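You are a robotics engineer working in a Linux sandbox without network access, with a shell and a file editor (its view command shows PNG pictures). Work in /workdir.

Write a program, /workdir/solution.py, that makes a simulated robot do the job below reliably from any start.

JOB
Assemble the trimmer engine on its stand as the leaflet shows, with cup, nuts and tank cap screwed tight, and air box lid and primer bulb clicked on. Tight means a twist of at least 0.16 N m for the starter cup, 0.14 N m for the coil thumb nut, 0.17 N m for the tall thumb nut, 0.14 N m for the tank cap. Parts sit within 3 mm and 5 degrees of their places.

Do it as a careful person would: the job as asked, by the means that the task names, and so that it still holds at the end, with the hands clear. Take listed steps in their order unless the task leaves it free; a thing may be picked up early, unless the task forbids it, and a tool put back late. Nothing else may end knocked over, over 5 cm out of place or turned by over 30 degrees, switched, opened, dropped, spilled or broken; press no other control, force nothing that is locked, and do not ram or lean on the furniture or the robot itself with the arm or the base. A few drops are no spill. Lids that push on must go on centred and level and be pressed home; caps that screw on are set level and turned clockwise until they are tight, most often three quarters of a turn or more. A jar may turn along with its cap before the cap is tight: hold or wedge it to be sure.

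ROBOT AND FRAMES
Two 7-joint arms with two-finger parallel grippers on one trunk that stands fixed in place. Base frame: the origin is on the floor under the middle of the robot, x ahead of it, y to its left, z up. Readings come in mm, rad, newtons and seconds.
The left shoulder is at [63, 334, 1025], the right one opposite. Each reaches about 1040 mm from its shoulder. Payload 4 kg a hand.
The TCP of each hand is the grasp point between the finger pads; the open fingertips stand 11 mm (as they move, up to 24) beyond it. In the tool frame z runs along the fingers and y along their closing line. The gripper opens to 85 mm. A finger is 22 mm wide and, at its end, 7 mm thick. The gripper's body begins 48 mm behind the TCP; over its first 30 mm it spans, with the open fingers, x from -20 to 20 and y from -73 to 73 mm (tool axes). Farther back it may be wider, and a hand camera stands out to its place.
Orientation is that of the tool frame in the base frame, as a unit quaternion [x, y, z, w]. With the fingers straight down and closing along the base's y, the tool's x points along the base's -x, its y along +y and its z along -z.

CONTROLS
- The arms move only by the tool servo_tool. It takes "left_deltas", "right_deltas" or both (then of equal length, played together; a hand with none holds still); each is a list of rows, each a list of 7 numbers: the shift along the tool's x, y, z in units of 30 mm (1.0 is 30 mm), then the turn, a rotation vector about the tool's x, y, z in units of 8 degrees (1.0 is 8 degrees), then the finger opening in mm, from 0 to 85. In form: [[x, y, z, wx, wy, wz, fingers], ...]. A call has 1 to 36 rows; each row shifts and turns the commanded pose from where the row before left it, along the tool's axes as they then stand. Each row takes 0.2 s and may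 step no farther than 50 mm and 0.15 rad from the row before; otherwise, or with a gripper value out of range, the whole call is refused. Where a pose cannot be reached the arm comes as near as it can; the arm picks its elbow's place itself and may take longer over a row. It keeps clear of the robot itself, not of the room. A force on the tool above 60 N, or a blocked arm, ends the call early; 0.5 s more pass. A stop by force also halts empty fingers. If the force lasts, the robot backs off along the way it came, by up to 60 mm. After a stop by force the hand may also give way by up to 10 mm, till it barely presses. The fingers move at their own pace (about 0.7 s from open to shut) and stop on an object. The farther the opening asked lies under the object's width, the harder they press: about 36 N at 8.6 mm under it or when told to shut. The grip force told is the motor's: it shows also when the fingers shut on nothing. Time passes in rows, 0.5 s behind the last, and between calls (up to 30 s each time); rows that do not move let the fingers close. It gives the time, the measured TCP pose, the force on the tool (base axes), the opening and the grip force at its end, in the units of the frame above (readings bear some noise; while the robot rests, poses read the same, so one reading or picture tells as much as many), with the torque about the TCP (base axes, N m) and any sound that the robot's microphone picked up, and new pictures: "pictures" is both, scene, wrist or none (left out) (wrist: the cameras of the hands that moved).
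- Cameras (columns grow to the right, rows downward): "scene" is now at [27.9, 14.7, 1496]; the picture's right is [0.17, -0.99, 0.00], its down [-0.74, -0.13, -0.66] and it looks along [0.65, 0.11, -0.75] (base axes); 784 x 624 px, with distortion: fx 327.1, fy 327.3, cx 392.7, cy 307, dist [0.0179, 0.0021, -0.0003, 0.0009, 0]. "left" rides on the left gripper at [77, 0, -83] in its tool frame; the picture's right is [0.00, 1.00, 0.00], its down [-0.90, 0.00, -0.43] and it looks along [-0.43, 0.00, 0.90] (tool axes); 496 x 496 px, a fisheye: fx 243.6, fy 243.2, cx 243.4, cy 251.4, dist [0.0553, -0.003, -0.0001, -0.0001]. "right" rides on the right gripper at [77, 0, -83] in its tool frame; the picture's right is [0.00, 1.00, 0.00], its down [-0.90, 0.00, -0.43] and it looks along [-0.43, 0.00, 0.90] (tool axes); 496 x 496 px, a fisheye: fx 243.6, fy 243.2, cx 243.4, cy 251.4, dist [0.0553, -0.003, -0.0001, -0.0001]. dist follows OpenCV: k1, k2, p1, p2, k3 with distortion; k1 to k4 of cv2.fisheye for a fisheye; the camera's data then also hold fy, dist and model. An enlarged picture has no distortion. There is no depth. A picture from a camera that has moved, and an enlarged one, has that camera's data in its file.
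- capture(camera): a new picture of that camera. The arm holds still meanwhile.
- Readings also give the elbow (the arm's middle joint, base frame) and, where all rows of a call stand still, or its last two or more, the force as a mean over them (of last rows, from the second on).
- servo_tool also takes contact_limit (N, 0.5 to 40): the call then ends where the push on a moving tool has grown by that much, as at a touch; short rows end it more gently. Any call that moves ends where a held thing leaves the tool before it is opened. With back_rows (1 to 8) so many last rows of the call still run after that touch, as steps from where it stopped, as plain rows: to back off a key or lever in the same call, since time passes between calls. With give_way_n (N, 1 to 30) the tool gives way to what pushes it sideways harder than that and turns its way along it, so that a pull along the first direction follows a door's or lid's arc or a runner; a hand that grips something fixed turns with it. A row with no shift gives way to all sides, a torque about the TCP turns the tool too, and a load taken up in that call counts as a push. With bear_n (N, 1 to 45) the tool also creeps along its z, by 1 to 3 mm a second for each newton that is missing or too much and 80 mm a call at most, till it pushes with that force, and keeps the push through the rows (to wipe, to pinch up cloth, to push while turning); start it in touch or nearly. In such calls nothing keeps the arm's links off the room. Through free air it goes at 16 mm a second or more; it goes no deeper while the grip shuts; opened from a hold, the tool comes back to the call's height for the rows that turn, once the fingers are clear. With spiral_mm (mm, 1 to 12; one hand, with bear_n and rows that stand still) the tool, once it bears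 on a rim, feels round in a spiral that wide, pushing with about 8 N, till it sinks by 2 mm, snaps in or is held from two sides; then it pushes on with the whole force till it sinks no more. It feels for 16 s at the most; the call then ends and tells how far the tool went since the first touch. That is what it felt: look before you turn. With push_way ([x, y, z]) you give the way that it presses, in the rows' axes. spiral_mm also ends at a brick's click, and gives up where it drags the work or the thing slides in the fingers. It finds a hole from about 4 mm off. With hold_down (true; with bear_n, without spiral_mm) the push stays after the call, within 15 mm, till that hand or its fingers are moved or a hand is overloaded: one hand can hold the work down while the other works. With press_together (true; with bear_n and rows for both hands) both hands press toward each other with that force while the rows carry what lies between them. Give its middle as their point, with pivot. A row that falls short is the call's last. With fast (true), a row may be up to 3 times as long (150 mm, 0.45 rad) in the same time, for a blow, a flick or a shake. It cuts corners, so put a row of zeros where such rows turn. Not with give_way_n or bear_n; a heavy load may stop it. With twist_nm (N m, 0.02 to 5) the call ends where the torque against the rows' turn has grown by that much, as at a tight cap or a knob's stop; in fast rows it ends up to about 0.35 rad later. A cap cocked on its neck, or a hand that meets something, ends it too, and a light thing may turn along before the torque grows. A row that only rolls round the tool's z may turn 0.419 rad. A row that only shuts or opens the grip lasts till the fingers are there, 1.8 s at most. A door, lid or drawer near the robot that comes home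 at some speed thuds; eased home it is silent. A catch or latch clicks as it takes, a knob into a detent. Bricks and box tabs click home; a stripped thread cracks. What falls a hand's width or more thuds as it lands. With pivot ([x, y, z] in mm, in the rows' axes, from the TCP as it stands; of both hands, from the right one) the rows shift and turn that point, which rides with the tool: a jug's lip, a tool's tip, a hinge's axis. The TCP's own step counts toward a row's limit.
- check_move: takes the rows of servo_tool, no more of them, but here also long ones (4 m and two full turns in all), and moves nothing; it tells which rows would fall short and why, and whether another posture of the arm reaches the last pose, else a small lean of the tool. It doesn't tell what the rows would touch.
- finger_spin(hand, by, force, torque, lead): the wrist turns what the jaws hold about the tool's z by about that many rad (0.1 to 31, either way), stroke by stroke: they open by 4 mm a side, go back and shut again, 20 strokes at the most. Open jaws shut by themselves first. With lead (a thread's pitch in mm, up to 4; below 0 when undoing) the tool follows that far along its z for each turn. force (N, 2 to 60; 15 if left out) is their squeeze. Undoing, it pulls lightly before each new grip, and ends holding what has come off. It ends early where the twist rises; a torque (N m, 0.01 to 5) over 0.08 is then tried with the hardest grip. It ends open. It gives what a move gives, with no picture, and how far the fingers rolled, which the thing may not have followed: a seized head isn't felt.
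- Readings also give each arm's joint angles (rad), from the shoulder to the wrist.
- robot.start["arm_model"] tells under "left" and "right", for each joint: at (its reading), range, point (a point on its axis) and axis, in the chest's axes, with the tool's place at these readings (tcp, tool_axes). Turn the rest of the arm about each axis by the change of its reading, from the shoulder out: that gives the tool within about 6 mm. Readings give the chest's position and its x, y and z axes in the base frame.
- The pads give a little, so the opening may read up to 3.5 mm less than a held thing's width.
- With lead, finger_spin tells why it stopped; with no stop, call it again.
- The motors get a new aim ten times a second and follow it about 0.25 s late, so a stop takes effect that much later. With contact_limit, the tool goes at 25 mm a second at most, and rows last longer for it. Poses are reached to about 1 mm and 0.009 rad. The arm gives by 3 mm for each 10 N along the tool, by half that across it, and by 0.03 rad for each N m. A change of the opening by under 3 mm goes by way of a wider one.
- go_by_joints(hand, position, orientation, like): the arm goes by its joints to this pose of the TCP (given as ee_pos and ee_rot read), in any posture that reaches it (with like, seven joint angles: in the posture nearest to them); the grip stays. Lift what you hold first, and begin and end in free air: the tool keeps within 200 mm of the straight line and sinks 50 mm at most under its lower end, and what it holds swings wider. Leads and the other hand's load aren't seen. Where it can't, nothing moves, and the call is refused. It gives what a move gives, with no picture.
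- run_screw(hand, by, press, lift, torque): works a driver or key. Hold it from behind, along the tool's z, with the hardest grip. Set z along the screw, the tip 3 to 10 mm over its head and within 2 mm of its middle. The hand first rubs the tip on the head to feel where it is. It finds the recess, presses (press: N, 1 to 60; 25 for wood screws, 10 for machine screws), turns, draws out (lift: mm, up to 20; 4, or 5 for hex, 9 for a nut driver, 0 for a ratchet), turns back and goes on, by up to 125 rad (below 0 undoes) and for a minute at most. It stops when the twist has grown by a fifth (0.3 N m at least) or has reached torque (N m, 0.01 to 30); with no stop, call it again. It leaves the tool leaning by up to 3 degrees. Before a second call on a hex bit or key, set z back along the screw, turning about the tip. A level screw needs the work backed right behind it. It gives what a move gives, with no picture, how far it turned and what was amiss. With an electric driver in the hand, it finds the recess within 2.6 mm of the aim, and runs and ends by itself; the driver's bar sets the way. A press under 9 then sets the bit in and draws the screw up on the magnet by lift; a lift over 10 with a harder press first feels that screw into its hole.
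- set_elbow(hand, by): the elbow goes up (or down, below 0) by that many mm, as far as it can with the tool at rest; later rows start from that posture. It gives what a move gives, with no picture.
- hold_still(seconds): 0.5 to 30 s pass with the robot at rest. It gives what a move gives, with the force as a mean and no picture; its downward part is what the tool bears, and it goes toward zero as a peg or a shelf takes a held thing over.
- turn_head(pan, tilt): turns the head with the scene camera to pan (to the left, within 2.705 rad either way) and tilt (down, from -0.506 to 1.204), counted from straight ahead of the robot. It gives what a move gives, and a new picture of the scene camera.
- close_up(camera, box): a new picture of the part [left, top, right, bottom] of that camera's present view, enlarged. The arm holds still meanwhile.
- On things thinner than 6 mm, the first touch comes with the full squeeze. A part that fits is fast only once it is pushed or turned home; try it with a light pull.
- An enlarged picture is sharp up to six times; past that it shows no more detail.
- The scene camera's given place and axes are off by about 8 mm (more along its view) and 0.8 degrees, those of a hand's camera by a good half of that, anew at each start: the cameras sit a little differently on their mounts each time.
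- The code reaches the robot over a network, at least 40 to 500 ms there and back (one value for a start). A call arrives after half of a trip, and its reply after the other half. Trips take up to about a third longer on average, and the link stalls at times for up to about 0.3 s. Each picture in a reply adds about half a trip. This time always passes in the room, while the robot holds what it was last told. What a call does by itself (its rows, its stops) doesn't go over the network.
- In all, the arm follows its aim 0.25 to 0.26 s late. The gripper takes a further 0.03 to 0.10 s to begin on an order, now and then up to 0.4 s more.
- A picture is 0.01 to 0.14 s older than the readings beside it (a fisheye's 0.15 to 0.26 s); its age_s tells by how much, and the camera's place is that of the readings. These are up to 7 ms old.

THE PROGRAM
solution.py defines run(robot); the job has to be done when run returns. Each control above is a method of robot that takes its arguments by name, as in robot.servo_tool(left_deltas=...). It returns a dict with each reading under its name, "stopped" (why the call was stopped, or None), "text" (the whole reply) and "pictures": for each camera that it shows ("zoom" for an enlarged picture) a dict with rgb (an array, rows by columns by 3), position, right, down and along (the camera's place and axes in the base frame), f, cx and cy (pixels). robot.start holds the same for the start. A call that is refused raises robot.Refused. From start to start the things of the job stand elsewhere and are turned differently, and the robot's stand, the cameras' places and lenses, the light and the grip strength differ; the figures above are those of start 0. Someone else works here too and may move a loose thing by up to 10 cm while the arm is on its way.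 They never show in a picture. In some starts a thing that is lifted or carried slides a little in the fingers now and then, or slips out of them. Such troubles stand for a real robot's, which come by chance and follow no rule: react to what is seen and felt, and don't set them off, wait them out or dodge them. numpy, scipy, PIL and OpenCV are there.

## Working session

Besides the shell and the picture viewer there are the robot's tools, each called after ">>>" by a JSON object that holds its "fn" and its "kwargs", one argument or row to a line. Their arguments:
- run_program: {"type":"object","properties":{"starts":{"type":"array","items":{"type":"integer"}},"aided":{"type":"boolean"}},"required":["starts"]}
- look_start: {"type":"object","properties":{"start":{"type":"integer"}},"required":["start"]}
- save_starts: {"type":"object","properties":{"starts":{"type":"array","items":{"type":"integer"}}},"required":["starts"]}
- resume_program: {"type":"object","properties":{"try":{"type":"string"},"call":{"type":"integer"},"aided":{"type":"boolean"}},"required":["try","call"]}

Start 0 reads:
time_s: 0.0
left_ee_pos: [456.2, 430.2, 1083.4]
left_ee_rot: [0.0, 1.0, 0.0, 0.001]
left_wrist_force: [0.4, -0.7, 0.5]
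left_moment: [-0.06, -0.01, -0.01]
left_finger_gap: 85.2
left_gripper_force: 0.1
left_joint angles: [0.604, 0.398, 1.271, 1.499, -0.38, 1.522, -2.48]
left_elbow: [206.5, 242.9, 1409.8]
right_ee_pos: [374.0, -39.5, 1067.2]
right_ee_rot: [0.0, 1.0, 0.0, 0.0]
right_wrist_force: [0.7, 0.3, -1.1]
right_moment: [-0.01, -0.01, 0.0]
right_finger_gap: 85.3
right_gripper_force: 0.0
right_joint angles: [0.606, 0.293, -0.188, 1.449, 0.056, 1.405, 2.344]
right_elbow: [160.3, -266.9, 1426.3]
chest position: [-0.0, -0.2, 1024.7]
chest axes: [[1.0, 0.0, 0.0], [0.0, 1.0, 0.0], [0.0, 0.0, 1.0]]
head pan, tilt: [0.173, 0.848]
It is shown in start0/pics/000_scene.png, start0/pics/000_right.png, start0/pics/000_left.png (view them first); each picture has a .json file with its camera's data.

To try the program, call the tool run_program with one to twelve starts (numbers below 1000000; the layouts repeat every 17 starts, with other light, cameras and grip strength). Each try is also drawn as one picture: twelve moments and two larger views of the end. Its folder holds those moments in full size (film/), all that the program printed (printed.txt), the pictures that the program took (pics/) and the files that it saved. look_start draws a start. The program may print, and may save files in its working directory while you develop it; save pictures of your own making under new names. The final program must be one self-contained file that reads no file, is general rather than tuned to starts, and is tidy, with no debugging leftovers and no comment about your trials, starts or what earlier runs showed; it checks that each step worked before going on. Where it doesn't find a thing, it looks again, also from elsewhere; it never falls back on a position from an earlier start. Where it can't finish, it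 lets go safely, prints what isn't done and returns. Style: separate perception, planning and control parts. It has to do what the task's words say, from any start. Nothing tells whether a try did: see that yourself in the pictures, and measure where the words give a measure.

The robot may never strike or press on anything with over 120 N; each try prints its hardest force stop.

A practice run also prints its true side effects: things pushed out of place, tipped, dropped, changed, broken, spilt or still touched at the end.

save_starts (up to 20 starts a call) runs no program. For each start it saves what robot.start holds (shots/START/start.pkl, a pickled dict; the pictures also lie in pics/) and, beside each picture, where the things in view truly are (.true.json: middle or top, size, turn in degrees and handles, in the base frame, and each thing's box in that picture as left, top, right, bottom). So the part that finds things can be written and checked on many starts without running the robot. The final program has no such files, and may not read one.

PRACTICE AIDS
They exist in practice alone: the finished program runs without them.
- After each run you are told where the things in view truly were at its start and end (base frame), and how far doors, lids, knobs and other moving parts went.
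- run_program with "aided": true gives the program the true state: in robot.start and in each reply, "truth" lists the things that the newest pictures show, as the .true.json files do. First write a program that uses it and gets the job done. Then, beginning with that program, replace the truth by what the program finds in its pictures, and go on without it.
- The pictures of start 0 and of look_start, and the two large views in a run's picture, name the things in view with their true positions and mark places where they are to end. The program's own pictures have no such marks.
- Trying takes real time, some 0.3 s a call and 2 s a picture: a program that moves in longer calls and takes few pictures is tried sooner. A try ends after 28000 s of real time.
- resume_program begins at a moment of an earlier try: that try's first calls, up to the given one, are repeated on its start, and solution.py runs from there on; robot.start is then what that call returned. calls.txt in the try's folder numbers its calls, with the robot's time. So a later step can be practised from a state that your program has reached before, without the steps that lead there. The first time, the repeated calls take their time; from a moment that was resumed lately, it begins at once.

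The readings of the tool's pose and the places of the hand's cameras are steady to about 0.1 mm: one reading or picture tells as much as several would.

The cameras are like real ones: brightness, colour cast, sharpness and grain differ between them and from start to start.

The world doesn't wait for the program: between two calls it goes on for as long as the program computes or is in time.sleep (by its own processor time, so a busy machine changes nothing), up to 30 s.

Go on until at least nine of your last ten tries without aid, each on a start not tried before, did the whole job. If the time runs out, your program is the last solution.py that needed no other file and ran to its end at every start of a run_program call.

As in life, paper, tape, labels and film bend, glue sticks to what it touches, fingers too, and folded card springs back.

```bash
cd /workdir; ls -laR . | head -60; nproc; free -g; python3 -c "import sys, cv2, numpy, scipy; print(sys.version, cv2.__version__, numpy.__version__, scipy.__version__)"
```

```text
.:
total 16
drwxr-xr-x  4 agent agent 4096 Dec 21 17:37 .
drwxr-xr-x 22 root  root  4096 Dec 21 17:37 ..
drwxr-xr-x  2 agent agent 4096 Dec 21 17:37 pics
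drwxr-xr-x  3 agent agent 4096 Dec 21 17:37 start0

./pics:
total 8
drwxr-xr-x 2 agent agent 4096 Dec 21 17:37 .
drwxr-xr-x 4 agent agent 4096 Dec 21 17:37 ..

./start0:
total 12
drwxr-xr-x 3 agent agent 4096 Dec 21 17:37 .
drwxr-xr-x 4 agent agent 4096 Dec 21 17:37 ..
drwxr-xr-x 2 agent agent 4096 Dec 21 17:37 pics

./start0/pics:
total 1276
drwxr-xr-x 2 agent agent   4096 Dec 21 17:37 .
drwxr-xr-x 3 agent agent   4096 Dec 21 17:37 ..
-rw-r--r-- 1 agent agent    270 Jan  1  1970 000_left.json
-rw-r--r-- 1 agent agent 338099 Jan  1  1970 000_left.png
-rw-r--r-- 1 agent agent    268 Jan  1  1970 000_right.json
-rw-r--r-- 1 agent agent 328555 Jan  1  1970 000_right.png
-rw-r--r-- 1 agent agent    272 Jan  1  1970 000_scene.json
-rw-r--r-- 1 agent agent 611861 Jan  1  1970 000_scene.png
2
               total        used        free      shared  buff/cache   available
Mem:               3           0           3           0           0           3
Swap:              0           0           0
3.13.15 (main, Aug  5 2026, 12:25:43) [GCC 15.3.0] 4.12.0 2.3.5 1.16.1
```

View /workdir/start0/pics/000_scene.png

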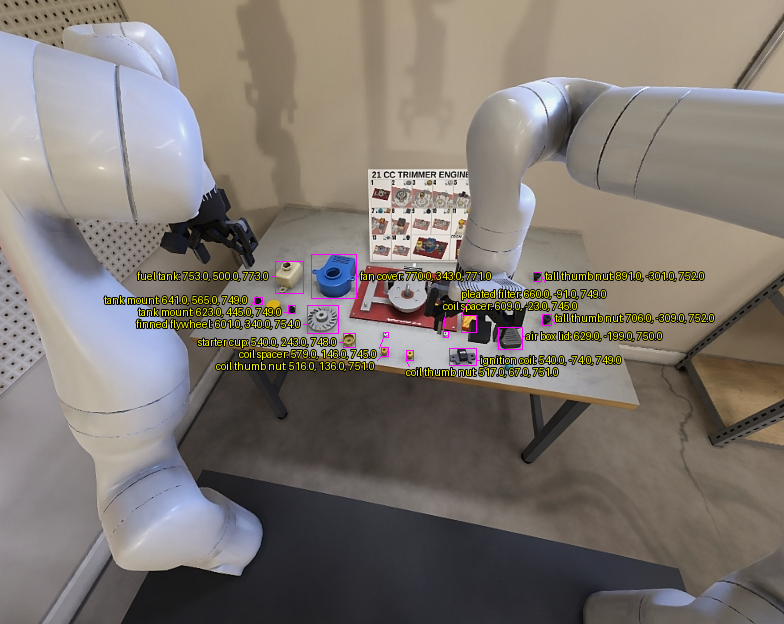

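View /workdir/start0/pics/000_right.png

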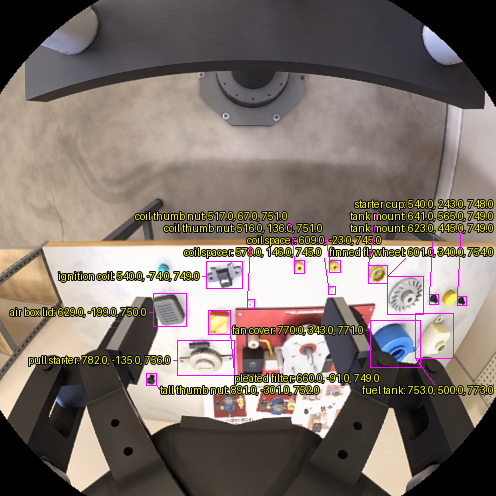

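View /workdir/start0/pics/000_left.png

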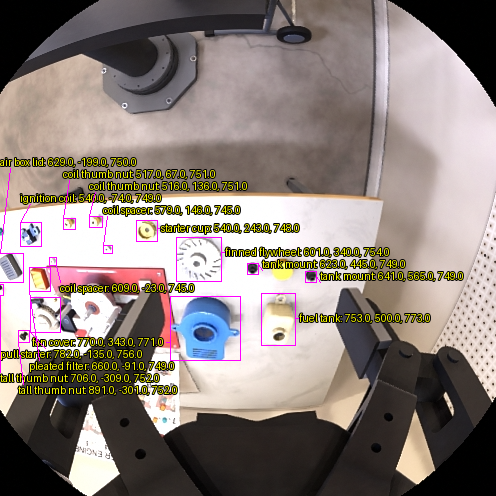

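>>> {"fn": "save_starts", "kwargs": {
  "starts": [0,1,2,3,4,5,6,7,8,9,10,11,12,13,14,15,16]
}}

```text
shots/0: start.pkl, pics/000_scene.true.json, pics/000_right.true.json, pics/000_left.true.json
shots/1: start.pkl, pics/000_scene.true.json, pics/000_right.true.json, pics/000_left.true.json
shots/2: start.pkl, pics/000_scene.true.json, pics/000_right.true.json, pics/000_left.true.json
shots/3: start.pkl, pics/000_scene.true.json, pics/000_right.true.json, pics/000_left.true.json
shots/4: start.pkl, pics/000_scene.true.json, pics/000_right.true.json, pics/000_left.true.json
shots/5: start.pkl, pics/000_scene.true.json, pics/000_right.true.json, pics/000_left.true.json
shots/6: start.pkl, pics/000_scene.true.json, pics/000_right.true.json, pics/000_left.true.json
shots/7: start.pkl, pics/000_scene.true.json, pics/000_right.true.json, pics/000_left.true.json
shots/8: start.pkl, pics/000_scene.true.json, pics/000_right.true.json, pics/000_left.true.json
shots/9: start.pkl, pics/000_scene.true.json, pics/000_right.true.json, pics/000_left.true.json
shots/10: start.pkl, pics/000_scene.true.json, pics/000_right.true.json, pics/000_left.true.json
shots/11: start.pkl, pics/000_scene.true.json, pics/000_right.true.json, pics/000_left.true.json
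shots/12: start.pkl, pics/000_scene.true.json, pics/000_right.true.json, pics/000_left.true.json
shots/13: start.pkl, pics/000_scene.true.json, pics/000_right.true.json, pics/000_left.true.json
shots/14: start.pkl, pics/000_scene.true.json, pics/000_right.true.json, pics/000_left.true.json
shots/15: start.pkl, pics/000_scene.true.json, pics/000_right.true.json, pics/000_left.true.json
shots/16: start.pkl, pics/000_scene.true.json, pics/000_right.true.json, pics/000_left.true.json
```

```bash
cd /workdir; cat start0/pics/*.json; ls -R shots | head -40
```

```text
{"position": [378.3, 430.4, 1166.6], "right": [-0.0012, 1.0, 0.0011], "down": [0.9026, 0.0007, 0.4304], "along": [0.4304, 0.0014, -0.9026], "f": 243.6, "cx": 243.4, "cy": 251.4, "fy": 243.2, "dist": [0.0553, -0.003, -0.0001, -0.0001], "model": "fisheye", "age_s": 0.171}{"position": [297.6, -39.2, 1150.3], "right": [-0.0012, 1.0, 0.0008], "down": [0.903, 0.0007, 0.4296], "along": [0.4296, 0.0013, -0.903], "f": 243.6, "cx": 243.4, "cy": 251.4, "fy": 243.2, "dist": [0.0553, -0.003, -0.0001, -0.0001], "model": "fisheye", "age_s": 0.219}{"position": [27.9, 14.7, 1496.0], "right": [0.1716, -0.9852, 0.0], "down": [-0.7391, -0.1288, -0.6612], "along": [0.6513, 0.1135, -0.7502], "f": 327.1, "cx": 392.7, "cy": 307.0, "fy": 327.3, "dist": [0.0179, 0.0021, -0.0003, 0.0009, 0], "model": "radial", "age_s": 0.106}shots:
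0
1
10
11
12
13
14
15
16
2
3
4
5
6
7
8
9

shots/0:
pics
start.pkl

shots/0/pics:
000_left.json
000_left.png
000_left.true.json
000_right.json
000_right.png
000_right.true.json
000_scene.json
000_scene.png
000_scene.true.json

shots/1:
pics
start.pkl

shots/1/pics:
000_left.json
```

```bash
cd /workdir; cat shots/0/pics/000_scene.true.json; echo; python3 -c "
import pickle
d=pickle.load(open('shots/0/start.pkl','rb'))
for k,v in d.items():
    if k=='pictures':
        for c,p in v.items(): print(c,{a:(b if a!='rgb' else b.shape) for a,b in p.items()})
    else: print(k,v)
"
```

```text
{"time_s": 0.0, "things": [{"name": "finned flywheel", "centre": [601.0, 340.0, 754.0], "size": [88.0, 88.0, 29.0], "yaw": -71.0, "tilt": 0, "foot_top_z": [740.0, 769.0], "box": [307, 305, 338, 333]}, {"name": "coil spacer", "centre": [579.0, 146.0, 745.0], "size": [14.0, 14.0, 10.0], "yaw": -87.0, "tilt": 0, "foot_top_z": [740.0, 750.0], "box": [383, 332, 388, 337]}, {"name": "coil spacer", "centre": [609.0, -23.0, 745.0], "size": [14.0, 14.0, 10.0], "yaw": -116.0, "tilt": 0, "foot_top_z": [740.0, 750.0], "box": [443, 331, 448, 337]}, {"name": "ignition coil", "centre": [540.0, -74.0, 749.0], "size": [70.0, 43.0, 19.0], "yaw": -75.0, "tilt": 0, "foot_top_z": [740.0, 759.0], "box": [449, 348, 476, 365]}, {"name": "fan cover", "centre": [770.0, 343.0, 771.0], "size": [145.0, 147.0, 63.0], "yaw": -95.0, "tilt": 0, "foot_top_z": [740.0, 803.0], "box": [311, 254, 356, 298]}, {"name": "pull starter", "centre": [782.0, -135.0, 756.0], "size": [147.0, 111.0, 32.0], "yaw": -82.0, "tilt": 0, "foot_top_z": [740.0, 772.0]}, {"name": "pleated filter", "centre": [660.0, -91.0, 749.0], "size": [42.0, 54.0, 18.0], "yaw": -95.0, "tilt": 0, "foot_top_z": [740.0, 758.0], "box": [461, 315, 476, 332]}, {"name":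 "tank mount", "centre": [623.0, 445.0, 749.0], "size": [21.0, 21.0, 19.0], "yaw": -109.0, "tilt": 0, "foot_top_z": [740.0, 759.0], "box": [288, 305, 295, 313]}, {"name": "tank mount", "centre": [641.0, 565.0, 749.0], "size": [21.0, 21.0, 19.0], "yaw": -112.0, "tilt": 0, "foot_top_z": [740.0, 759.0], "box": [254, 297, 262, 304]}, {"name": "fuel tank", "centre": [753.0, 500.0, 773.0], "size": [56.0, 130.0, 66.0], "yaw": -98.0, "tilt": 0, "foot_top_z": [740.0, 806.0], "box": [275, 261, 303, 293]}, {"name": "starter cup", "centre": [540.0, 243.0, 748.0], "size": [36.0, 36.0, 16.0], "yaw": -104.0, "tilt": 0, "foot_top_z": [740.0, 756.0], "box": [343, 333, 355, 347]}, {"name": "coil thumb nut", "centre": [516.0, 136.0, 751.0], "size": [20.0, 20.0, 22.0], "yaw": -110.0, "tilt": 0, "foot_top_z": [740.0, 762.0], "box": [381, 347, 388, 356]}, {"name": "coil thumb nut", "centre": [517.0, 67.0, 751.0], "size": [20.0, 20.0, 22.0], "yaw": -129.0, "tilt": 0, "foot_top_z": [740.0, 762.0], "box": [406, 350, 413, 360]}, {"name": "tall thumb nut", "centre": [706.0, -309.0, 752.0], "size": [24.0, 24.0, 25.0], "yaw": -94.0, "tilt": 0, "foot_top_z": [740.0, 765.0], "box": [542, 314, 551, 325]}, {"name": "tall thumb nut", "centre": [891.0, -301.0, 752.0], "size": [24.0, 24.0, 25.0], "yaw": -60.0, "tilt": 0, "foot_top_z": [740.0, 765.0], "box": [533, 272, 541, 281]}, {"name": "air box lid", "centre": [629.0, -199.0, 750.0], "size": [56.0, 68.0, 20.0], "yaw": -75.0, "tilt": 0, "foot_top_z": [740.0, 760.0], "box": [498, 327, 522, 349]}]}
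stopped None
text time_s: 0.0
left_ee_pos: [456.2, 430.2, 1083.4]
left_ee_rot: [0.0, 1.0, 0.0, 0.001]
left_wrist_force: [0.4, -0.7, 0.5]
left_moment: [-0.06, -0.01, -0.01]
left_finger_gap: 85.2
left_gripper_force: 0.1
left_joint angles: [0.604, 0.398, 1.271, 1.499, -0.38, 1.522, -2.48]
left_elbow: [206.5, 242.9, 1409.8]
right_ee_pos: [374.0, -39.5, 1067.2]
right_ee_rot: [0.0, 1.0, 0.0, 0.0]
right_wrist_force: [0.7, 0.3, -1.1]
right_moment: [-0.01, -0.01, 0.0]
right_finger_gap: 85.3
right_gripper_force: 0.0
right_joint angles: [0.606, 0.293, -0.188, 1.449, 0.056, 1.405, 2.344]
right_elbow: [160.3, -266.9, 1426.3]
chest position: [-0.0, -0.2, 1024.7]
chest axes: [[1.0, 0.0, 0.0], [0.0, 1.0, 0.0], [0.0, 0.0, 1.0]]
head pan, tilt: [0.173, 0.848]
time_s 0.0
left_ee_pos [456.2, 430.2, 1083.4]
left_ee_rot [0.0, 1.0, 0.0, 0.001]
left_wrist_force [0.4, -0.7, 0.5]
left_moment [-0.06, -0.01, -0.01]
left_finger_gap 85.2
left_gripper_force 0.1
left_joint angles [0.604, 0.398, 1.271, 1.499, -0.38, 1.522, -2.48]
left_elbow [206.5, 242.9, 1409.8]
right_ee_pos [374.0, -39.5, 1067.2]
right_ee_rot [0.0, 1.0, 0.0, 0.0]
right_wrist_force [0.7, 0.3, -1.1]
right_moment [-0.01, -0.01, 0.0]
right_finger_gap 85.3
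right_gripper_force 0.0
right_joint angles [0.606, 0.293, -0.188, 1.449, 0.056, 1.405, 2.344]
right_elbow [160.3, -266.9, 1426.3]
chest position [-0.0, -0.2, 1024.7]
chest axes [[1.0, 0.0, 0.0], [0.0, 1.0, 0.0], [0.0, 0.0, 1.0]]
head pan, tilt [0.173, 0.848]
scene {'position': array([  27.9,   14.7, 1496. ]), 'right': array([ 0.1716, -0.9852,  0.    ]), 'down': array([-0.7391, -0.1288, -0.6612]), 'along': array([ 0.6513,  0.1135, -0.7502]), 'f': 327.1, 'cx': 392.7, 'cy': 307.0, 'fy': 327.3, 'dist': array([ 0.0179,  0.0021, -0.0003,  0.0009,  0.    ]), 'model': 'radial', 'age_s': 0.106, 'rgb': (624, 784, 3)}
right {'position': array([ 297.6,  -39.2, 1150.3]), 'right': array([-1.2e-03,  1.0e+00,  8.0e-04]), 'down': array([9.030e-01, 7.000e-04, 4.296e-01]), 'along': array([ 0.4296,  0.0013, -0.903 ]), 'f': 243.6, 'cx': 243.4, 'cy': 251.4, 'fy': 243.2, 'dist': array([ 0.0553, -0.003 , -0.0001, -0.0001]), 'model': 'fisheye', 'age_s': 0.219, 'rgb': (496, 496, 3)}
left {'position': array([ 378.3,  430.4, 1166.6]), 'right': array([-0.0012,  1.    ,  0.0011]), 'down': array([9.026e-01, 7.000e-04, 4.304e-01]), 'along': array([ 0.4304,  0.0014, -0.9026]), 'f': 243.6, 'cx': 243.4, 'cy': 251.4, 'fy': 243.2, 'dist': array([ 0.0553, -0.003 , -0.0001, -0.0001]), 'model': 'fisheye', 'age_s': 0.171, 'rgb': (496, 496, 3)}
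arm_model {'left': {'at': [0.60458, 0.39828, 1.2706, 1.49889, -0.38013, 1.52158, -2.47994], 'range': [[-3.05433, 3.05433], [-2.19911, 2.19911], [-3.05433, 3.05433], [0.03491, 2.53073], [-3.05433, 3.05433], [-2.04204, 2.04204], [-3.05433, 3.05433]], 'point': [[60.0, 330.0, -128.4], [63.1, 334.4, 0.0], [133.8, 293.3, 193.9], [204.5, 242.2, 385.5], [372.3, 365.3, 373.1], [455.9, 430.2, 368.0], [456.2, 430.1, 200.5]], 'axis': [[0.0, 0.0, -1.0], [0.5684, 0.8228, 0.0], [0.3191, -0.2204, 0.9217], [-0.5563, 0.7438, 0.3705], [0.7882, 0.6135, -0.0482], [-0.6143, 0.7891, -0.0002], [0.0009, 0.0005, -1.0]], 'slides': [False, False, False, False, False, False, False], 'tcp': [456.3, 430.2, 58.5], 'tool_axes': [[-1.0, 0.0002, -0.0009], [0.0002, 1.0, 0.0005], [0.0009, 0.0005, -1.0]]}, 'right': {'at': [0.60615, 0.29322, -0.18937, 1.4481, 0.05515, 1.40534, 2.34485], 'range': [[-3.05433, 3.05433], [-2.19911, 2.19911], [-3.05433, 3.05433], [0.03491, 2.53073], [-3.05433, 3.05433], [-2.04204, 2.04204], [-3.05433, 3.05433]], 'point': [[60.0, -330.0, -128.4], [63.1, -334.4, 0.0], [116.7, -305.0, 201.4], [162.1, -265.9, 403.2], [301.3, -114.4, 369.2], [374.2, -39.6, 351.8], [374.1, -39.4, 184.3]], 'axis': [[0.0, 0.0, 1.0], [-0.5697, 0.8218, 0.0], [-0.2375, -0.1646, -0.9573], [-0.7076, 0.7045, 0.0544], [-0.6895, -0.7053, 0.1646], [-0.7151, 0.6991, 0.0], [-0.0001, -0.0001, 1.0]], 'slides': [False, False, False, False, False, False, False], 'tcp': [374.2, -39.4, 42.3], 'tool_axes': [[-1.0, 0.0, -0.0001], [0.0, 1.0, 0.0001], [0.0001, 0.0001, -1.0]]}}
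```

View /workdir/shots/0/pics/000_scene.png

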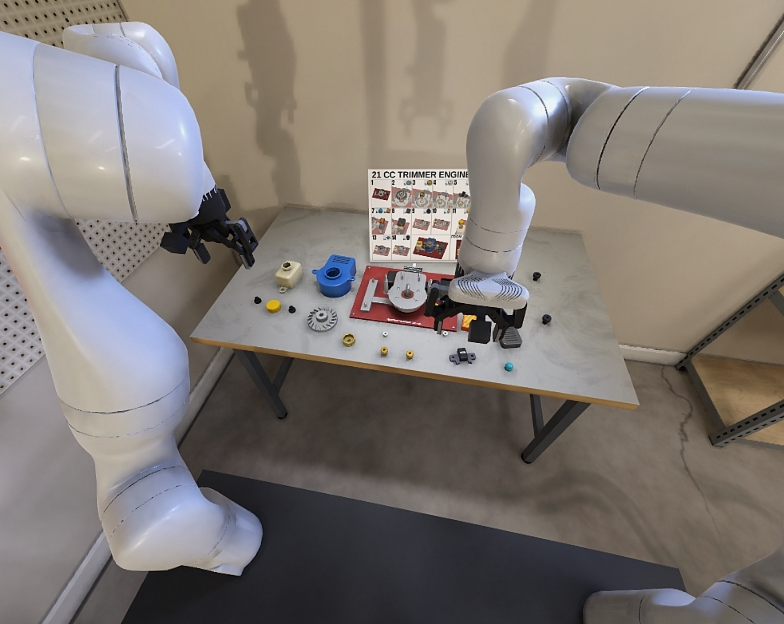

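```bash
cd /workdir; mkdir -p dev; python3 -c "
import cv2, numpy as np
ims=[]
for s in range(1,17):
    im=cv2.imread(f'shots/{s}/pics/000_scene.png')[130:460,140:680].copy()
    cv2.putText(im,str(s),(5,25),0,0.9,(0,0,255),2)
    ims.append(im)
m=np.vstack([np.hstack(ims[i*3:i*3+3]) for i in range(3)])
cv2.imwrite('dev/m1.png',m)
ims+= [ims[0]*0]*2
m=np.vstack([np.hstack(ims[9+i*3:9+i*3+3]) for i in range(3)])
cv2.imwrite('dev/m2.png',m)
"
python3 - <<'E'
import json,collections
for s in range(17):
    th={}
    for c in ('scene','left','right'):
        for t in json.load(open(f'/workdir/shots/{s}/pics/000_{c}.true.json'))['things']:
            th[(t['name'],tuple(t['centre']))]=t
    print(s,len(th),'; '.join(f"{k[0].split()[-1][:4] if 'nut' not in k[0] else k[0][:4]+'N'} {int(k[1][0])},{int(k[1][1])},{int(t['yaw'])}" for k,t in sorted(th.items())), [t['foot_top_z'][0] for t in th.values()][0])
E
```

```text
0 16 lid 629,-199,-75; spac 579,146,-87; spac 609,-23,-116; coilN 516,136,-110; coilN 517,67,-129; cove 770,343,-95; flyw 601,340,-71; tank 753,500,-98; coil 540,-74,-75; filt 660,-91,-95; star 782,-135,-82; cup 540,243,-104; tallN 706,-309,-94; tallN 891,-301,-60; moun 623,445,-109; moun 641,565,-112 740.0
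1 16 lid 632,-251,-76; spac 569,114,-106; spac 616,202,-87; coilN 588,-12,-63; coilN 609,95,-122; cove 772,367,-85; flyw 568,331,-118; tank 756,524,-87; coil 534,-108,-81; filt 647,-102,-125; star 779,-144,-86; cup 563,206,-89; tallN 722,-306,-59; tallN 869,-182,-79; moun 511,449,-104; moun 652,446,-99 740.0
2 16 lid 662,-252,-113; spac 559,156,-55; spac 614,167,-77; coilN 581,40,-84; coilN 602,-93,-75; cove 728,344,-71; flyw 572,323,-86; tank 867,515,-72; coil 543,-85,-97; filt 727,-145,-117; star 841,-159,-88; cup 536,221,-88; tallN 694,-343,-80; tallN 750,-331,-57; moun 545,511,-95; moun 615,471,-127 740.0
3 16 lid 644,-229,-89; spac 532,83,-123; spac 593,41,-92; coilN 534,30,-60; coilN 601,87,-116; cove 765,373,-100; flyw 590,325,-73; tank 817,549,-91; coil 591,-81,-66; filt 671,-130,-92; star 782,-146,-92; cup 581,222,-78; tallN 735,-345,-117; tallN 747,-259,-58; moun 540,470,-81; moun 608,466,-77 740.0
4 16 lid 650,-192,-102; spac 569,130,-73; spac 617,71,-74; coilN 559,22,-104; coilN 619,143,-112; cove 755,346,-66; flyw 586,338,-85; tank 829,519,-114; coil 589,-105,-94; filt 664,-113,-78; star 857,-134,-73; cup 578,210,-97; tallN 670,-258,-112; tallN 782,-270,-110; moun 534,536,-78; moun 617,425,-98 740.0
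5 16 lid 636,-203,-102; spac 600,258,-56; spac 607,-9,-97; coilN 522,118,-74; coilN 612,116,-115; cove 747,350,-93; flyw 573,345,-94; tank 745,496,-77; coil 579,-98,-85; filt 730,-94,-85; star 861,-146,-89; cup 538,250,-88; tallN 764,-228,-84; tallN 919,-284,-115; moun 539,429,-111; moun 624,557,-96 740.0
6 16 lid 636,-254,-85; spac 546,91,-78; spac 610,48,-114; coilN 549,28,-93; coilN 599,-8,-95; cove 766,357,-72; flyw 579,346,-107; tank 862,539,-115; coil 571,-88,-102; filt 703,-88,-89; star 820,-161,-74; cup 569,231,-93; tallN 709,-270,-99; tallN 776,-294,-91; moun 526,478,-86; moun 640,432,-84 740.0
7 16 lid 684,-239,-96; spac 573,70,-61; spac 618,59,-56; coilN 520,115,-75; coilN 547,32,-89; cove 765,340,-94; flyw 601,343,-124; tank 899,517,-62; coil 561,-79,-66; filt 651,-156,-116; star 870,-149,-82; cup 531,234,-80; tallN 696,-336,-115; tallN 758,-213,-97; moun 545,476,-87; moun 612,481,-73 740.0
8 16 lid 628,-246,-118; spac 558,-1,-104; spac 598,167,-82; coilN 552,42,-65; coilN 609,-82,-74; cove 737,358,-97; flyw 570,332,-77; tank 758,510,-116; coil 541,-115,-70; filt 683,-164,-79; star 790,-174,-86; cup 552,228,-78; tallN 744,-306,-111; tallN 809,-333,-98; moun 572,428,-97; moun 642,569,-59 740.0
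9 16 lid 650,-192,-98; spac 514,125,-114; spac 603,98,-68; coilN 520,10,-63; coilN 618,49,-70; cove 739,339,-102; flyw 565,354,-80; tank 746,549,-102; coil 576,-87,-67; filt 668,-105,-83; star 784,-187,-103; cup 591,229,-122; tallN 715,-340,-112; tallN 940,-182,-76; moun 567,443,-58; moun 638,577,-67 740.0
10 16 lid 626,-235,-113; spac 529,171,-102; spac 596,170,-101; coilN 520,90,-95; coilN 565,14,-104; cove 763,370,-94; flyw 568,322,-101; tank 782,535,-119; coil 575,-107,-104; filt 661,-122,-76; star 785,-171,-102; cup 560,224,-103; tallN 629,-324,-98; tallN 789,-349,-77; moun 522,460,-53; moun 619,404,-115 740.0
11 16 lid 656,-233,-75; spac 534,25,-113; spac 557,77,-126; coilN 514,157,-92; coilN 608,65,-124; cove 756,347,-112; flyw 580,328,-76; tank 762,503,-95; coil 560,-118,-83; filt 684,-154,-79; star 794,-164,-87; cup 534,215,-76; tallN 715,-352,-106; tallN 791,-344,-97; moun 531,431,-117; moun 611,462,-127 740.0
12 16 lid 641,-221,-78; spac 527,132,-73; spac 542,67,-95; coilN 599,-70,-102; coilN 619,-6,-120; cove 769,344,-85; flyw 557,314,-93; tank 827,512,-97; coil 548,-143,-67; filt 554,0,-126; star 805,-165,-104; cup 532,218,-102; tallN 709,-295,-76; tallN 758,-324,-83; moun 568,411,-117; moun 573,553,-127 740.0
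13 16 lid 703,-217,-122; spac 601,157,-59; spac 617,229,-52; coilN 578,60,-80; coilN 615,39,-90; cove 766,375,-90; flyw 629,360,-93; tank 746,516,-115; coil 576,-77,-95; filt 708,-85,-64; star 847,-182,-65; cup 530,231,-94; tallN 655,-324,-97; tallN 803,-338,-83; moun 566,501,-96; moun 630,435,-72 740.0
14 16 lid 622,-203,-106; spac 533,190,-114; spac 562,66,-107; coilN 586,3,-55; coilN 615,94,-79; cove 773,323,-84; flyw 610,317,-87; tank 817,540,-112; coil 534,-118,-70; filt 654,-126,-97; star 782,-169,-100; cup 607,226,-79; tallN 669,-307,-79; tallN 759,-350,-59; moun 601,548,-125; moun 661,453,-91 740.0
15 16 lid 642,-195,-80; spac 579,-22,-56; spac 618,32,-81; coilN 518,1,-70; coilN 545,62,-71; cove 762,331,-80; flyw 617,363,-89; tank 847,530,-60; coil 542,-145,-97; filt 699,-98,-85; star 807,-175,-91; cup 554,260,-70; tallN 641,-335,-116; tallN 738,-305,-104; moun 542,499,-94; moun 624,473,-115 740.0
16 16 lid 638,-194,-71; spac 513,95,-75; spac 595,123,-109; coilN 596,69,-74; coilN 618,-1,-103; cove 750,361,-103; flyw 575,349,-91; tank 746,555,-105; coil 581,-98,-83; filt 658,-119,-91; star 788,-133,-94; cup 580,231,-100; tallN 713,-317,-85; tallN 800,-294,-128; moun 552,450,-108; moun 635,574,-102 740.0
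```

View /workdir/dev/m1.png

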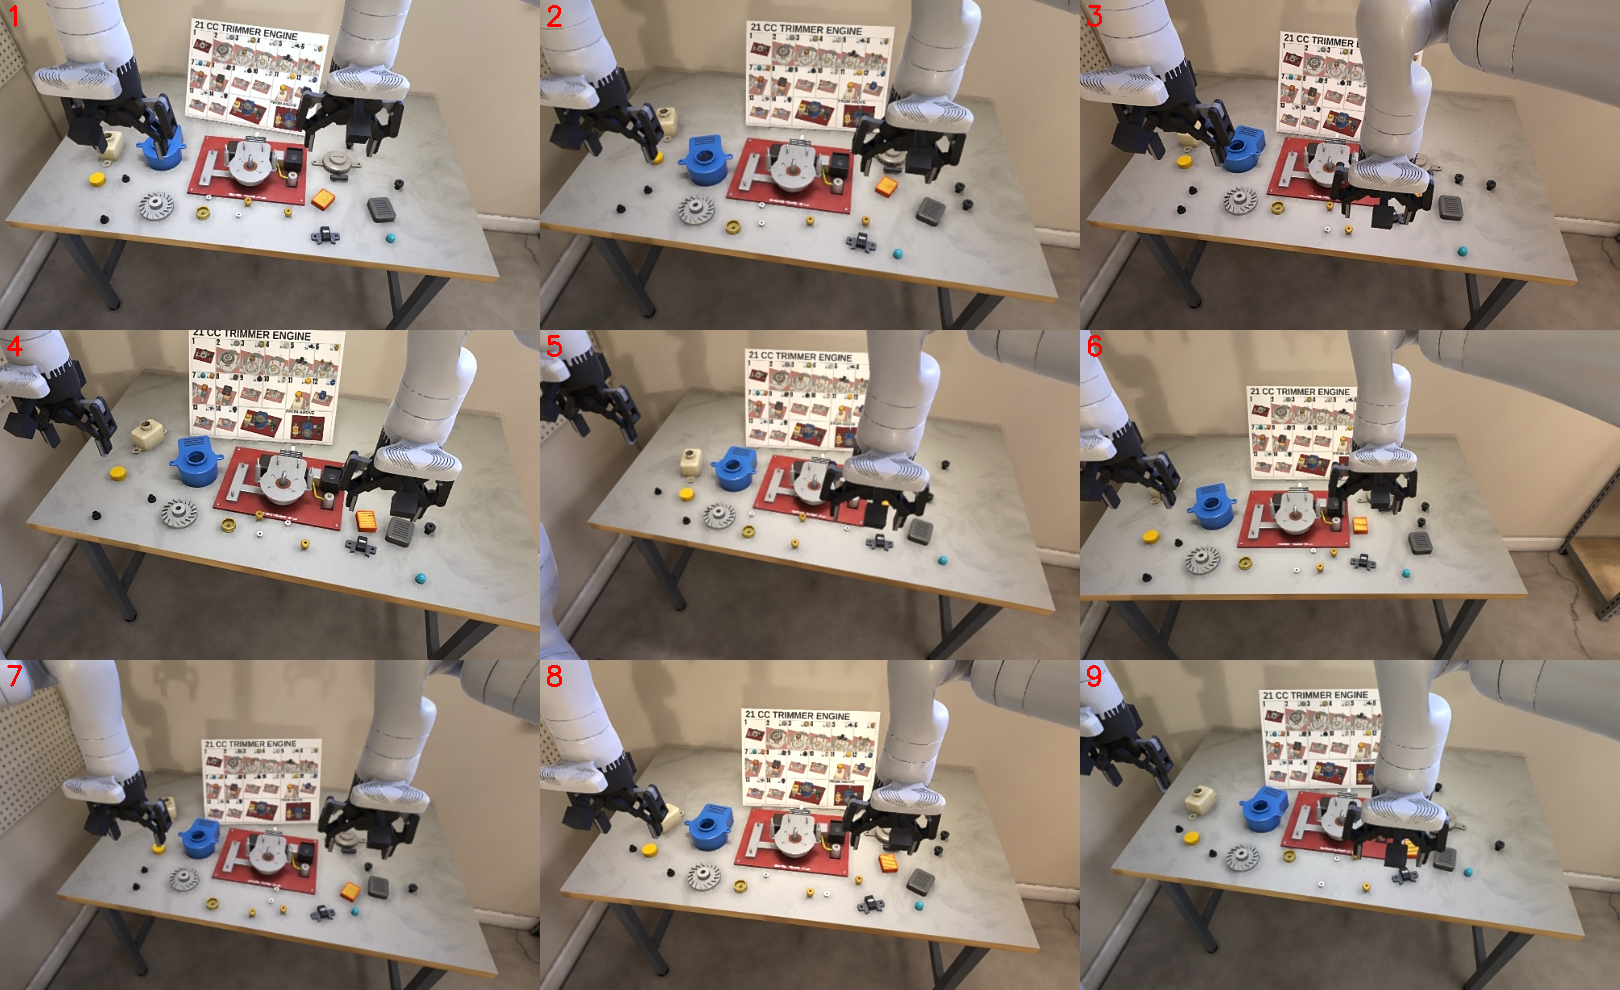

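>>> {"fn": "look_start", "kwargs": {
  "start": 3
}}

```text
time_s: 0.0
left_ee_pos: [376.6, 263.7, 1133.2]
left_ee_rot: [0.0, 1.0, 0.0, 0.0]
left_wrist_force: [0.3, 0.5, -0.4]
left_moment: [0.01, -0.03, -0.01]
left_finger_gap: 85.3
left_gripper_force: 0.1
left_joint angles: [-0.92, 0.506, -1.791, 1.532, 0.499, 1.71, 2.318]
left_elbow: [170.8, 494.9, 1395.1]
right_ee_pos: [375.7, -19.6, 1044.6]
right_ee_rot: [0.0, 1.0, 0.0, 0.0]
right_wrist_force: [-1.0, -0.1, 0.2]
right_moment: [0.01, 0.01, 0.01]
right_finger_gap: 85.1
right_gripper_force: 0.0
right_joint angles: [0.726, 0.332, -0.068, 1.461, 0.023, 1.349, 2.346]
right_elbow: [164.9, -243.8, 1424.3]
chest position: [-0.0, -0.1, 1024.7]
chest axes: [[1.0, 0.0, 0.0], [0.0, 1.0, 0.0], [0.0, 0.0, 1.0]]
head pan, tilt: [0.127, 0.833]
pictures: runs/002_start3/pics/000_scene.png, runs/002_start3/pics/000_right.png, runs/002_start3/pics/000_left.png
```

```bash
cd /workdir; cat > dev/base.py <<'E'
import numpy as np, cv2, os, sys, time, pickle
from scipy.spatial.transform import Rotation as Rot

def down(yaw=0.0, pitch=0.0):
    R0=np.diag([-1.0,1.0,-1.0])
    return Rot.from_euler('z',yaw,degrees=True).as_matrix()@R0@Rot.from_euler('y',pitch,degrees=True).as_matrix()

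class B:
    def __init__(s,robot):
        s.r=robot; s.last=robot.start; s.gap={'left':85,'right':85}
    def pose(s,h):
        return np.array(s.last[h+'_ee_pos'],float), Rot.from_quat(s.last[h+'_ee_rot']).as_matrix()
    def rows(s,h,p,R,gap=None,step=45,ang=0.14,n=None):
        p0,R0=s.pose(h)
        if gap is not None: s.gap[h]=gap
        rv=Rot.from_matrix(R0.T@R).as_rotvec()
        n=n or max(1,int(np.ceil(max(np.linalg.norm(p-p0)/step,np.linalg.norm(rv)/ang))))
        out=[];Rc=R0
        for i in range(n):
            d=Rc.T@(p-p0)/n
            out.append([*(d/30),*(np.degrees(rv/n)/8),s.gap[h]])
            Rc=Rc@Rot.from_rotvec(rv/n).as_matrix()
        return [[float(x) for x in r] for r in out]
    def move(s,h,p,R=None,gap=None,step=45,pictures='none',n=None,**kw):
        p=np.array(p,float)
        if R is None: R=s.pose(h)[1]
        rows=s.rows(h,p,R,gap,step,n=n)
        while rows:
            s.last=s.r.servo_tool(**{h+'_deltas':rows[:36]},pictures=pictures,**kw); rows=rows[36:]
            if s.last['stopped']: break
        q,Q=s.pose(h)
        print('move',h,p.round(1),'err',(q-p).round(1),np.degrees(Rot.from_matrix(Q@R.T).as_rotvec()).round(2),s.last['stopped'],'F',s.last[h+'_wrist_force'],'gap',s.last[h+'_finger_gap'],'t',s.last['time_s'])
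        return s.last
E
cat dev/base.py > solution.py; cat >> solution.py <<'E'
def run(robot):
    b=B(robot)
    print(os.getcwd(), os.listdir('.'), sys.version, os.cpu_count())
    print([a for a in dir(robot) if not a.startswith('_')])
    b.move('right',[400,-450,1100],down())
    print(b.last['text'])
    b.move('left',[400,600,1100],down())
    r=robot.turn_head(pan=0.1,tilt=0.7)
    print(r['text'], r.keys())
    r=robot.close_up(camera='scene',box=[330,200,500,340])
    print(r['text'], {k:(v if k!='rgb' else v.shape) for k,v in r['pictures']['zoom'].items()})
    r=robot.close_up(camera='scene',box=[310,310,490,430])
    b.move('right',[650,50,1000],down(0,-40),pictures='wrist')
    r=robot.close_up(camera='right',box=[148,148,348,348])
    print(r['text'], {k:(v if k!='rgb' else v.shape) for k,v in r['pictures']['zoom'].items()})
E
```

```text
(no output)
```

>>> {"fn": "run_program", "kwargs": {
  "starts": [0],
  "aided": true
}}

```text
start 0: the program ran to its end; ended at 15 s after 7 calls; force stops 0; side effects: none; picture: runs/003_start0/film.png
truly, at the start (base frame, mm): finned flywheel middle [601.0, 340.0, 754.0], turned -71.0 degrees; coil spacer middle [579.0, 146.0, 745.0], turned -87.0 degrees; coil spacer middle [609.0, -23.0, 745.0], turned -116.0 degrees; ignition coil middle [540.0, -74.0, 749.0], turned -75.0 degrees; fan cover middle [770.0, 343.0, 771.0], turned -95.0 degrees; pull starter middle [782.0, -135.0, 756.0], turned -82.0 degrees; pleated filter middle [660.0, -91.0, 749.0], turned -95.0 degrees; tank mount middle [623.0, 445.0, 749.0], turned -109.0 degrees; tank mount middle [641.0, 565.0, 749.0], turned -112.0 degrees; fuel tank middle [753.0, 500.0, 773.0], turned -98.0 degrees; starter cup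 middle [540.0, 243.0, 748.0], turned -104.0 degrees; coil thumb nut middle [516.0, 136.0, 751.0], turned -110.0 degrees; coil thumb nut middle [517.0, 67.0, 751.0], turned -129.0 degrees; tall thumb nut middle [706.0, -309.0, 752.0], turned -94.0 degrees; tall thumb nut middle [891.0, -301.0, 752.0], turned -60.0 degrees; air box lid middle [629.0, -199.0, 750.0], turned -75.0 degrees
truly, at the end (base frame, mm): finned flywheel middle [601.0, 340.0, 754.0], turned -71.0 degrees; coil spacer middle [579.0, 146.0, 745.0], turned -87.0 degrees; coil spacer middle [609.0, -23.0, 745.0], turned -116.0 degrees; ignition coil middle [540.0, -74.0, 749.0], turned -75.0 degrees; fan cover middle [770.0, 343.0, 771.0], turned -95.0 degrees; pull starter middle [782.0, -135.0, 756.0], turned -82.0 degrees; pleated filter middle [660.0, -91.0, 749.0], turned -95.0 degrees; tank mount middle [623.0, 445.0, 749.0], turned -109.0 degrees; tank mount middle [641.0, 565.0, 749.0], turned -112.0 degrees; fuel tank middle [753.0, 500.0, 773.0], turned -98.0 degrees; starter cup middle [540.0, 243.0, 748.0], turned -104.0 degrees; coil thumb nut middle [516.0, 136.0, 751.0], turned -110.0 degrees; coil thumb nut middle [517.0, 67.0, 751.0], turned -129.0 degrees; tall thumb nut middle [706.0, -309.0, 752.0], turned -94.0 degrees; tall thumb nut middle [891.0, -301.0, 752.0], turned -60.0 degrees; air box lid middle [629.0, -199.0, 750.0], turned -75.0 degrees
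elbow: [206.2, 243.2, 1411.2]
right_ee_pos: [401.3, -451.2, 1099.2]
right_ee_rot: [0.0, 1.0, 0.003, 0.001]
right_wrist_force: [0.0, 0.5, 0.5]
right_moment: [-0.02, 0.02, -0.01]
right_finger_gap: 85.3
right_gripper_force: 0.0
right_joint angles: [-1.321, 0.393, -1.4, 1.534, 0.382, 1.538, 3.065]
right_elbow: [86.4, -482.8, 1416.5]
right joints allow a turn about the tool's z of: [6.283, -0.698]
chest position: [-0.0, -0.2, 1024.7]
chest axes: [[1.0, 0.0, 0.0], [0.0, 1.0, 0.0], [0.0, 0.0, 1.0]]
head pan, tilt: [0.173, 0.848]
move left [ 400.  600. 1100.] err [ 1.7 -0.7  1.1] [0. 0. 0.] None F [-0.2, -0.5, 0.3] gap 85.2 t 6.9
time_s: 8.4
left_ee_pos: [401.4, 599.0, 1101.0]
left_ee_rot: [0.0, 1.0, 0.0, 0.001]
left_wrist_force: [-0.4, -0.1, -0.2]
left_moment: [0.0, 0.0, 0.02]
left_finger_gap: 85.2
left_gripper_force: 0.1
left_joint angles: [0.073, 0.442, 1.194, 1.363, -0.408, 1.602, -2.07]
left_elbow: [243.5, 323.2, 1401.7]
right_ee_pos: [401.2, -450.4, 1098.9]
right_ee_rot: [0.0, 1.0, 0.0, 0.0]
right_wrist_force: [0.0, -0.4, 0.1]
right_moment: [0.01, 0.0, -0.03]
right_finger_gap: 85.3
right_gripper_force: 0.1
right_joint angles: [-1.316, 0.389, -1.395, 1.536, 0.382, 1.538, 3.063]
right_elbow: [88.0, -480.3, 1414.9]
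chest position: [-0.0, -0.2, 1024.7]
chest axes: [[1.0, 0.0, 0.0], [0.0, 1.0, 0.0], [0.0, 0.0, 1.0]]
head pan, tilt: [0.099, 0.702] dict_keys(['stopped', 'text', 'time_s', 'left_ee_pos', 'left_ee_rot', 'left_wrist_force', 'left_moment', 'left_finger_gap', 'left_gripper_force', 'left_joint angles', 'left_elbow', 'right_ee_pos', 'right_ee_rot', 'right_wrist_force', 'right_moment', 'right_finger_gap', 'right_gripper_force', 'right_joint angles', 'right_elbow', 'chest position', 'chest axes', 'head pan, tilt', 'truth', 'pictures'])
4.51 times; it has an f, cx and cy of its own {'position': array([  36.4,    9.2, 1509.1]), 'right': array([ 0.099 , -0.9951,  0.    ]), 'down': array([-0.6423, -0.0639, -0.7638]), 'along': array([ 0.76  ,  0.0756, -0.6455]), 'f': 1475.5, 'cx': 292.1, 'cy': 480.9, 'age_s': 0.113, 'rgb': (630, 784, 3)}
move right [ 650.   50. 1000.] err [-2.   1.9 -0.5] [ 0.04 -0.24 -0.11] None F [-0.3, -0.2, 0.6] gap 85.3 t 14.3
2.23 times; it has an f, cx and cy of its own {'position': array([ 535.9,   52. , 1013.4]), 'right': array([-6.e-04,  1.e+00,  7.e-04]), 'down': array([ 4.130e-01, -4.000e-04,  9.107e-01]), 'along': array([ 9.107e-01,  8.000e-04, -4.130e-01]), 'f': 543.0, 'cx': 235.2, 'cy': 257.1, 'age_s': 0.191, 'rgb': (496, 496, 3)}
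```

```bash
cd /workdir; ls -R runs/003_start0; head -8 runs/003_start0/printed.txt; cat runs/003_start0/calls.txt
```

```text
runs/003_start0:
calls.txt
film
film.png
pics
printed.txt
solution.py

runs/003_start0/film:
00_0s.png
01_0s.png
02_7s.png
03_7s.png
04_7s.png
05_8s.png
06_8s.png
07_15s.png
08_15s.png
09_15s.png
10_15s.png
11_15s.png

runs/003_start0/pics:
000_left.json
000_left.png
000_right.json
000_right.png
000_scene.json
000_scene.png
004_scene.json
004_scene.png
005_zoom.json
005_zoom.png
006_zoom.json
006_zoom.png
007_right.json
007_right.png
009_zoom.json
009_zoom.png
/workdir/runs/003_start0 ['.link', 'solution.py', 'printed.txt', 'pics'] 3.13.15 (main, Aug  5 2026, 12:25:43) [GCC 15.3.0] 2
['Refused', 'start']
move right [ 400. -450. 1100.] err [ 1.3 -1.2 -0.8] [ 0.34 -0.11  0.  ] None F [0.0, 0.5, 0.5] gap 85.3 t 4.4
time_s: 4.4
left_ee_pos: [456.2, 430.1, 1083.3]
left_ee_rot: [0.0, 1.0, 0.0, 0.0]
left_wrist_force: [0.2, 0.7, -0.1]
left_moment: [0.01, 0.02, 0.0]
1 4.4 s servo_tool
2 6.9 s servo_tool
3 8.4 s turn_head
4 9.1 s close_up
5 9.7 s close_up
6 14.3 s servo_tool
7 14.9 s close_up
```

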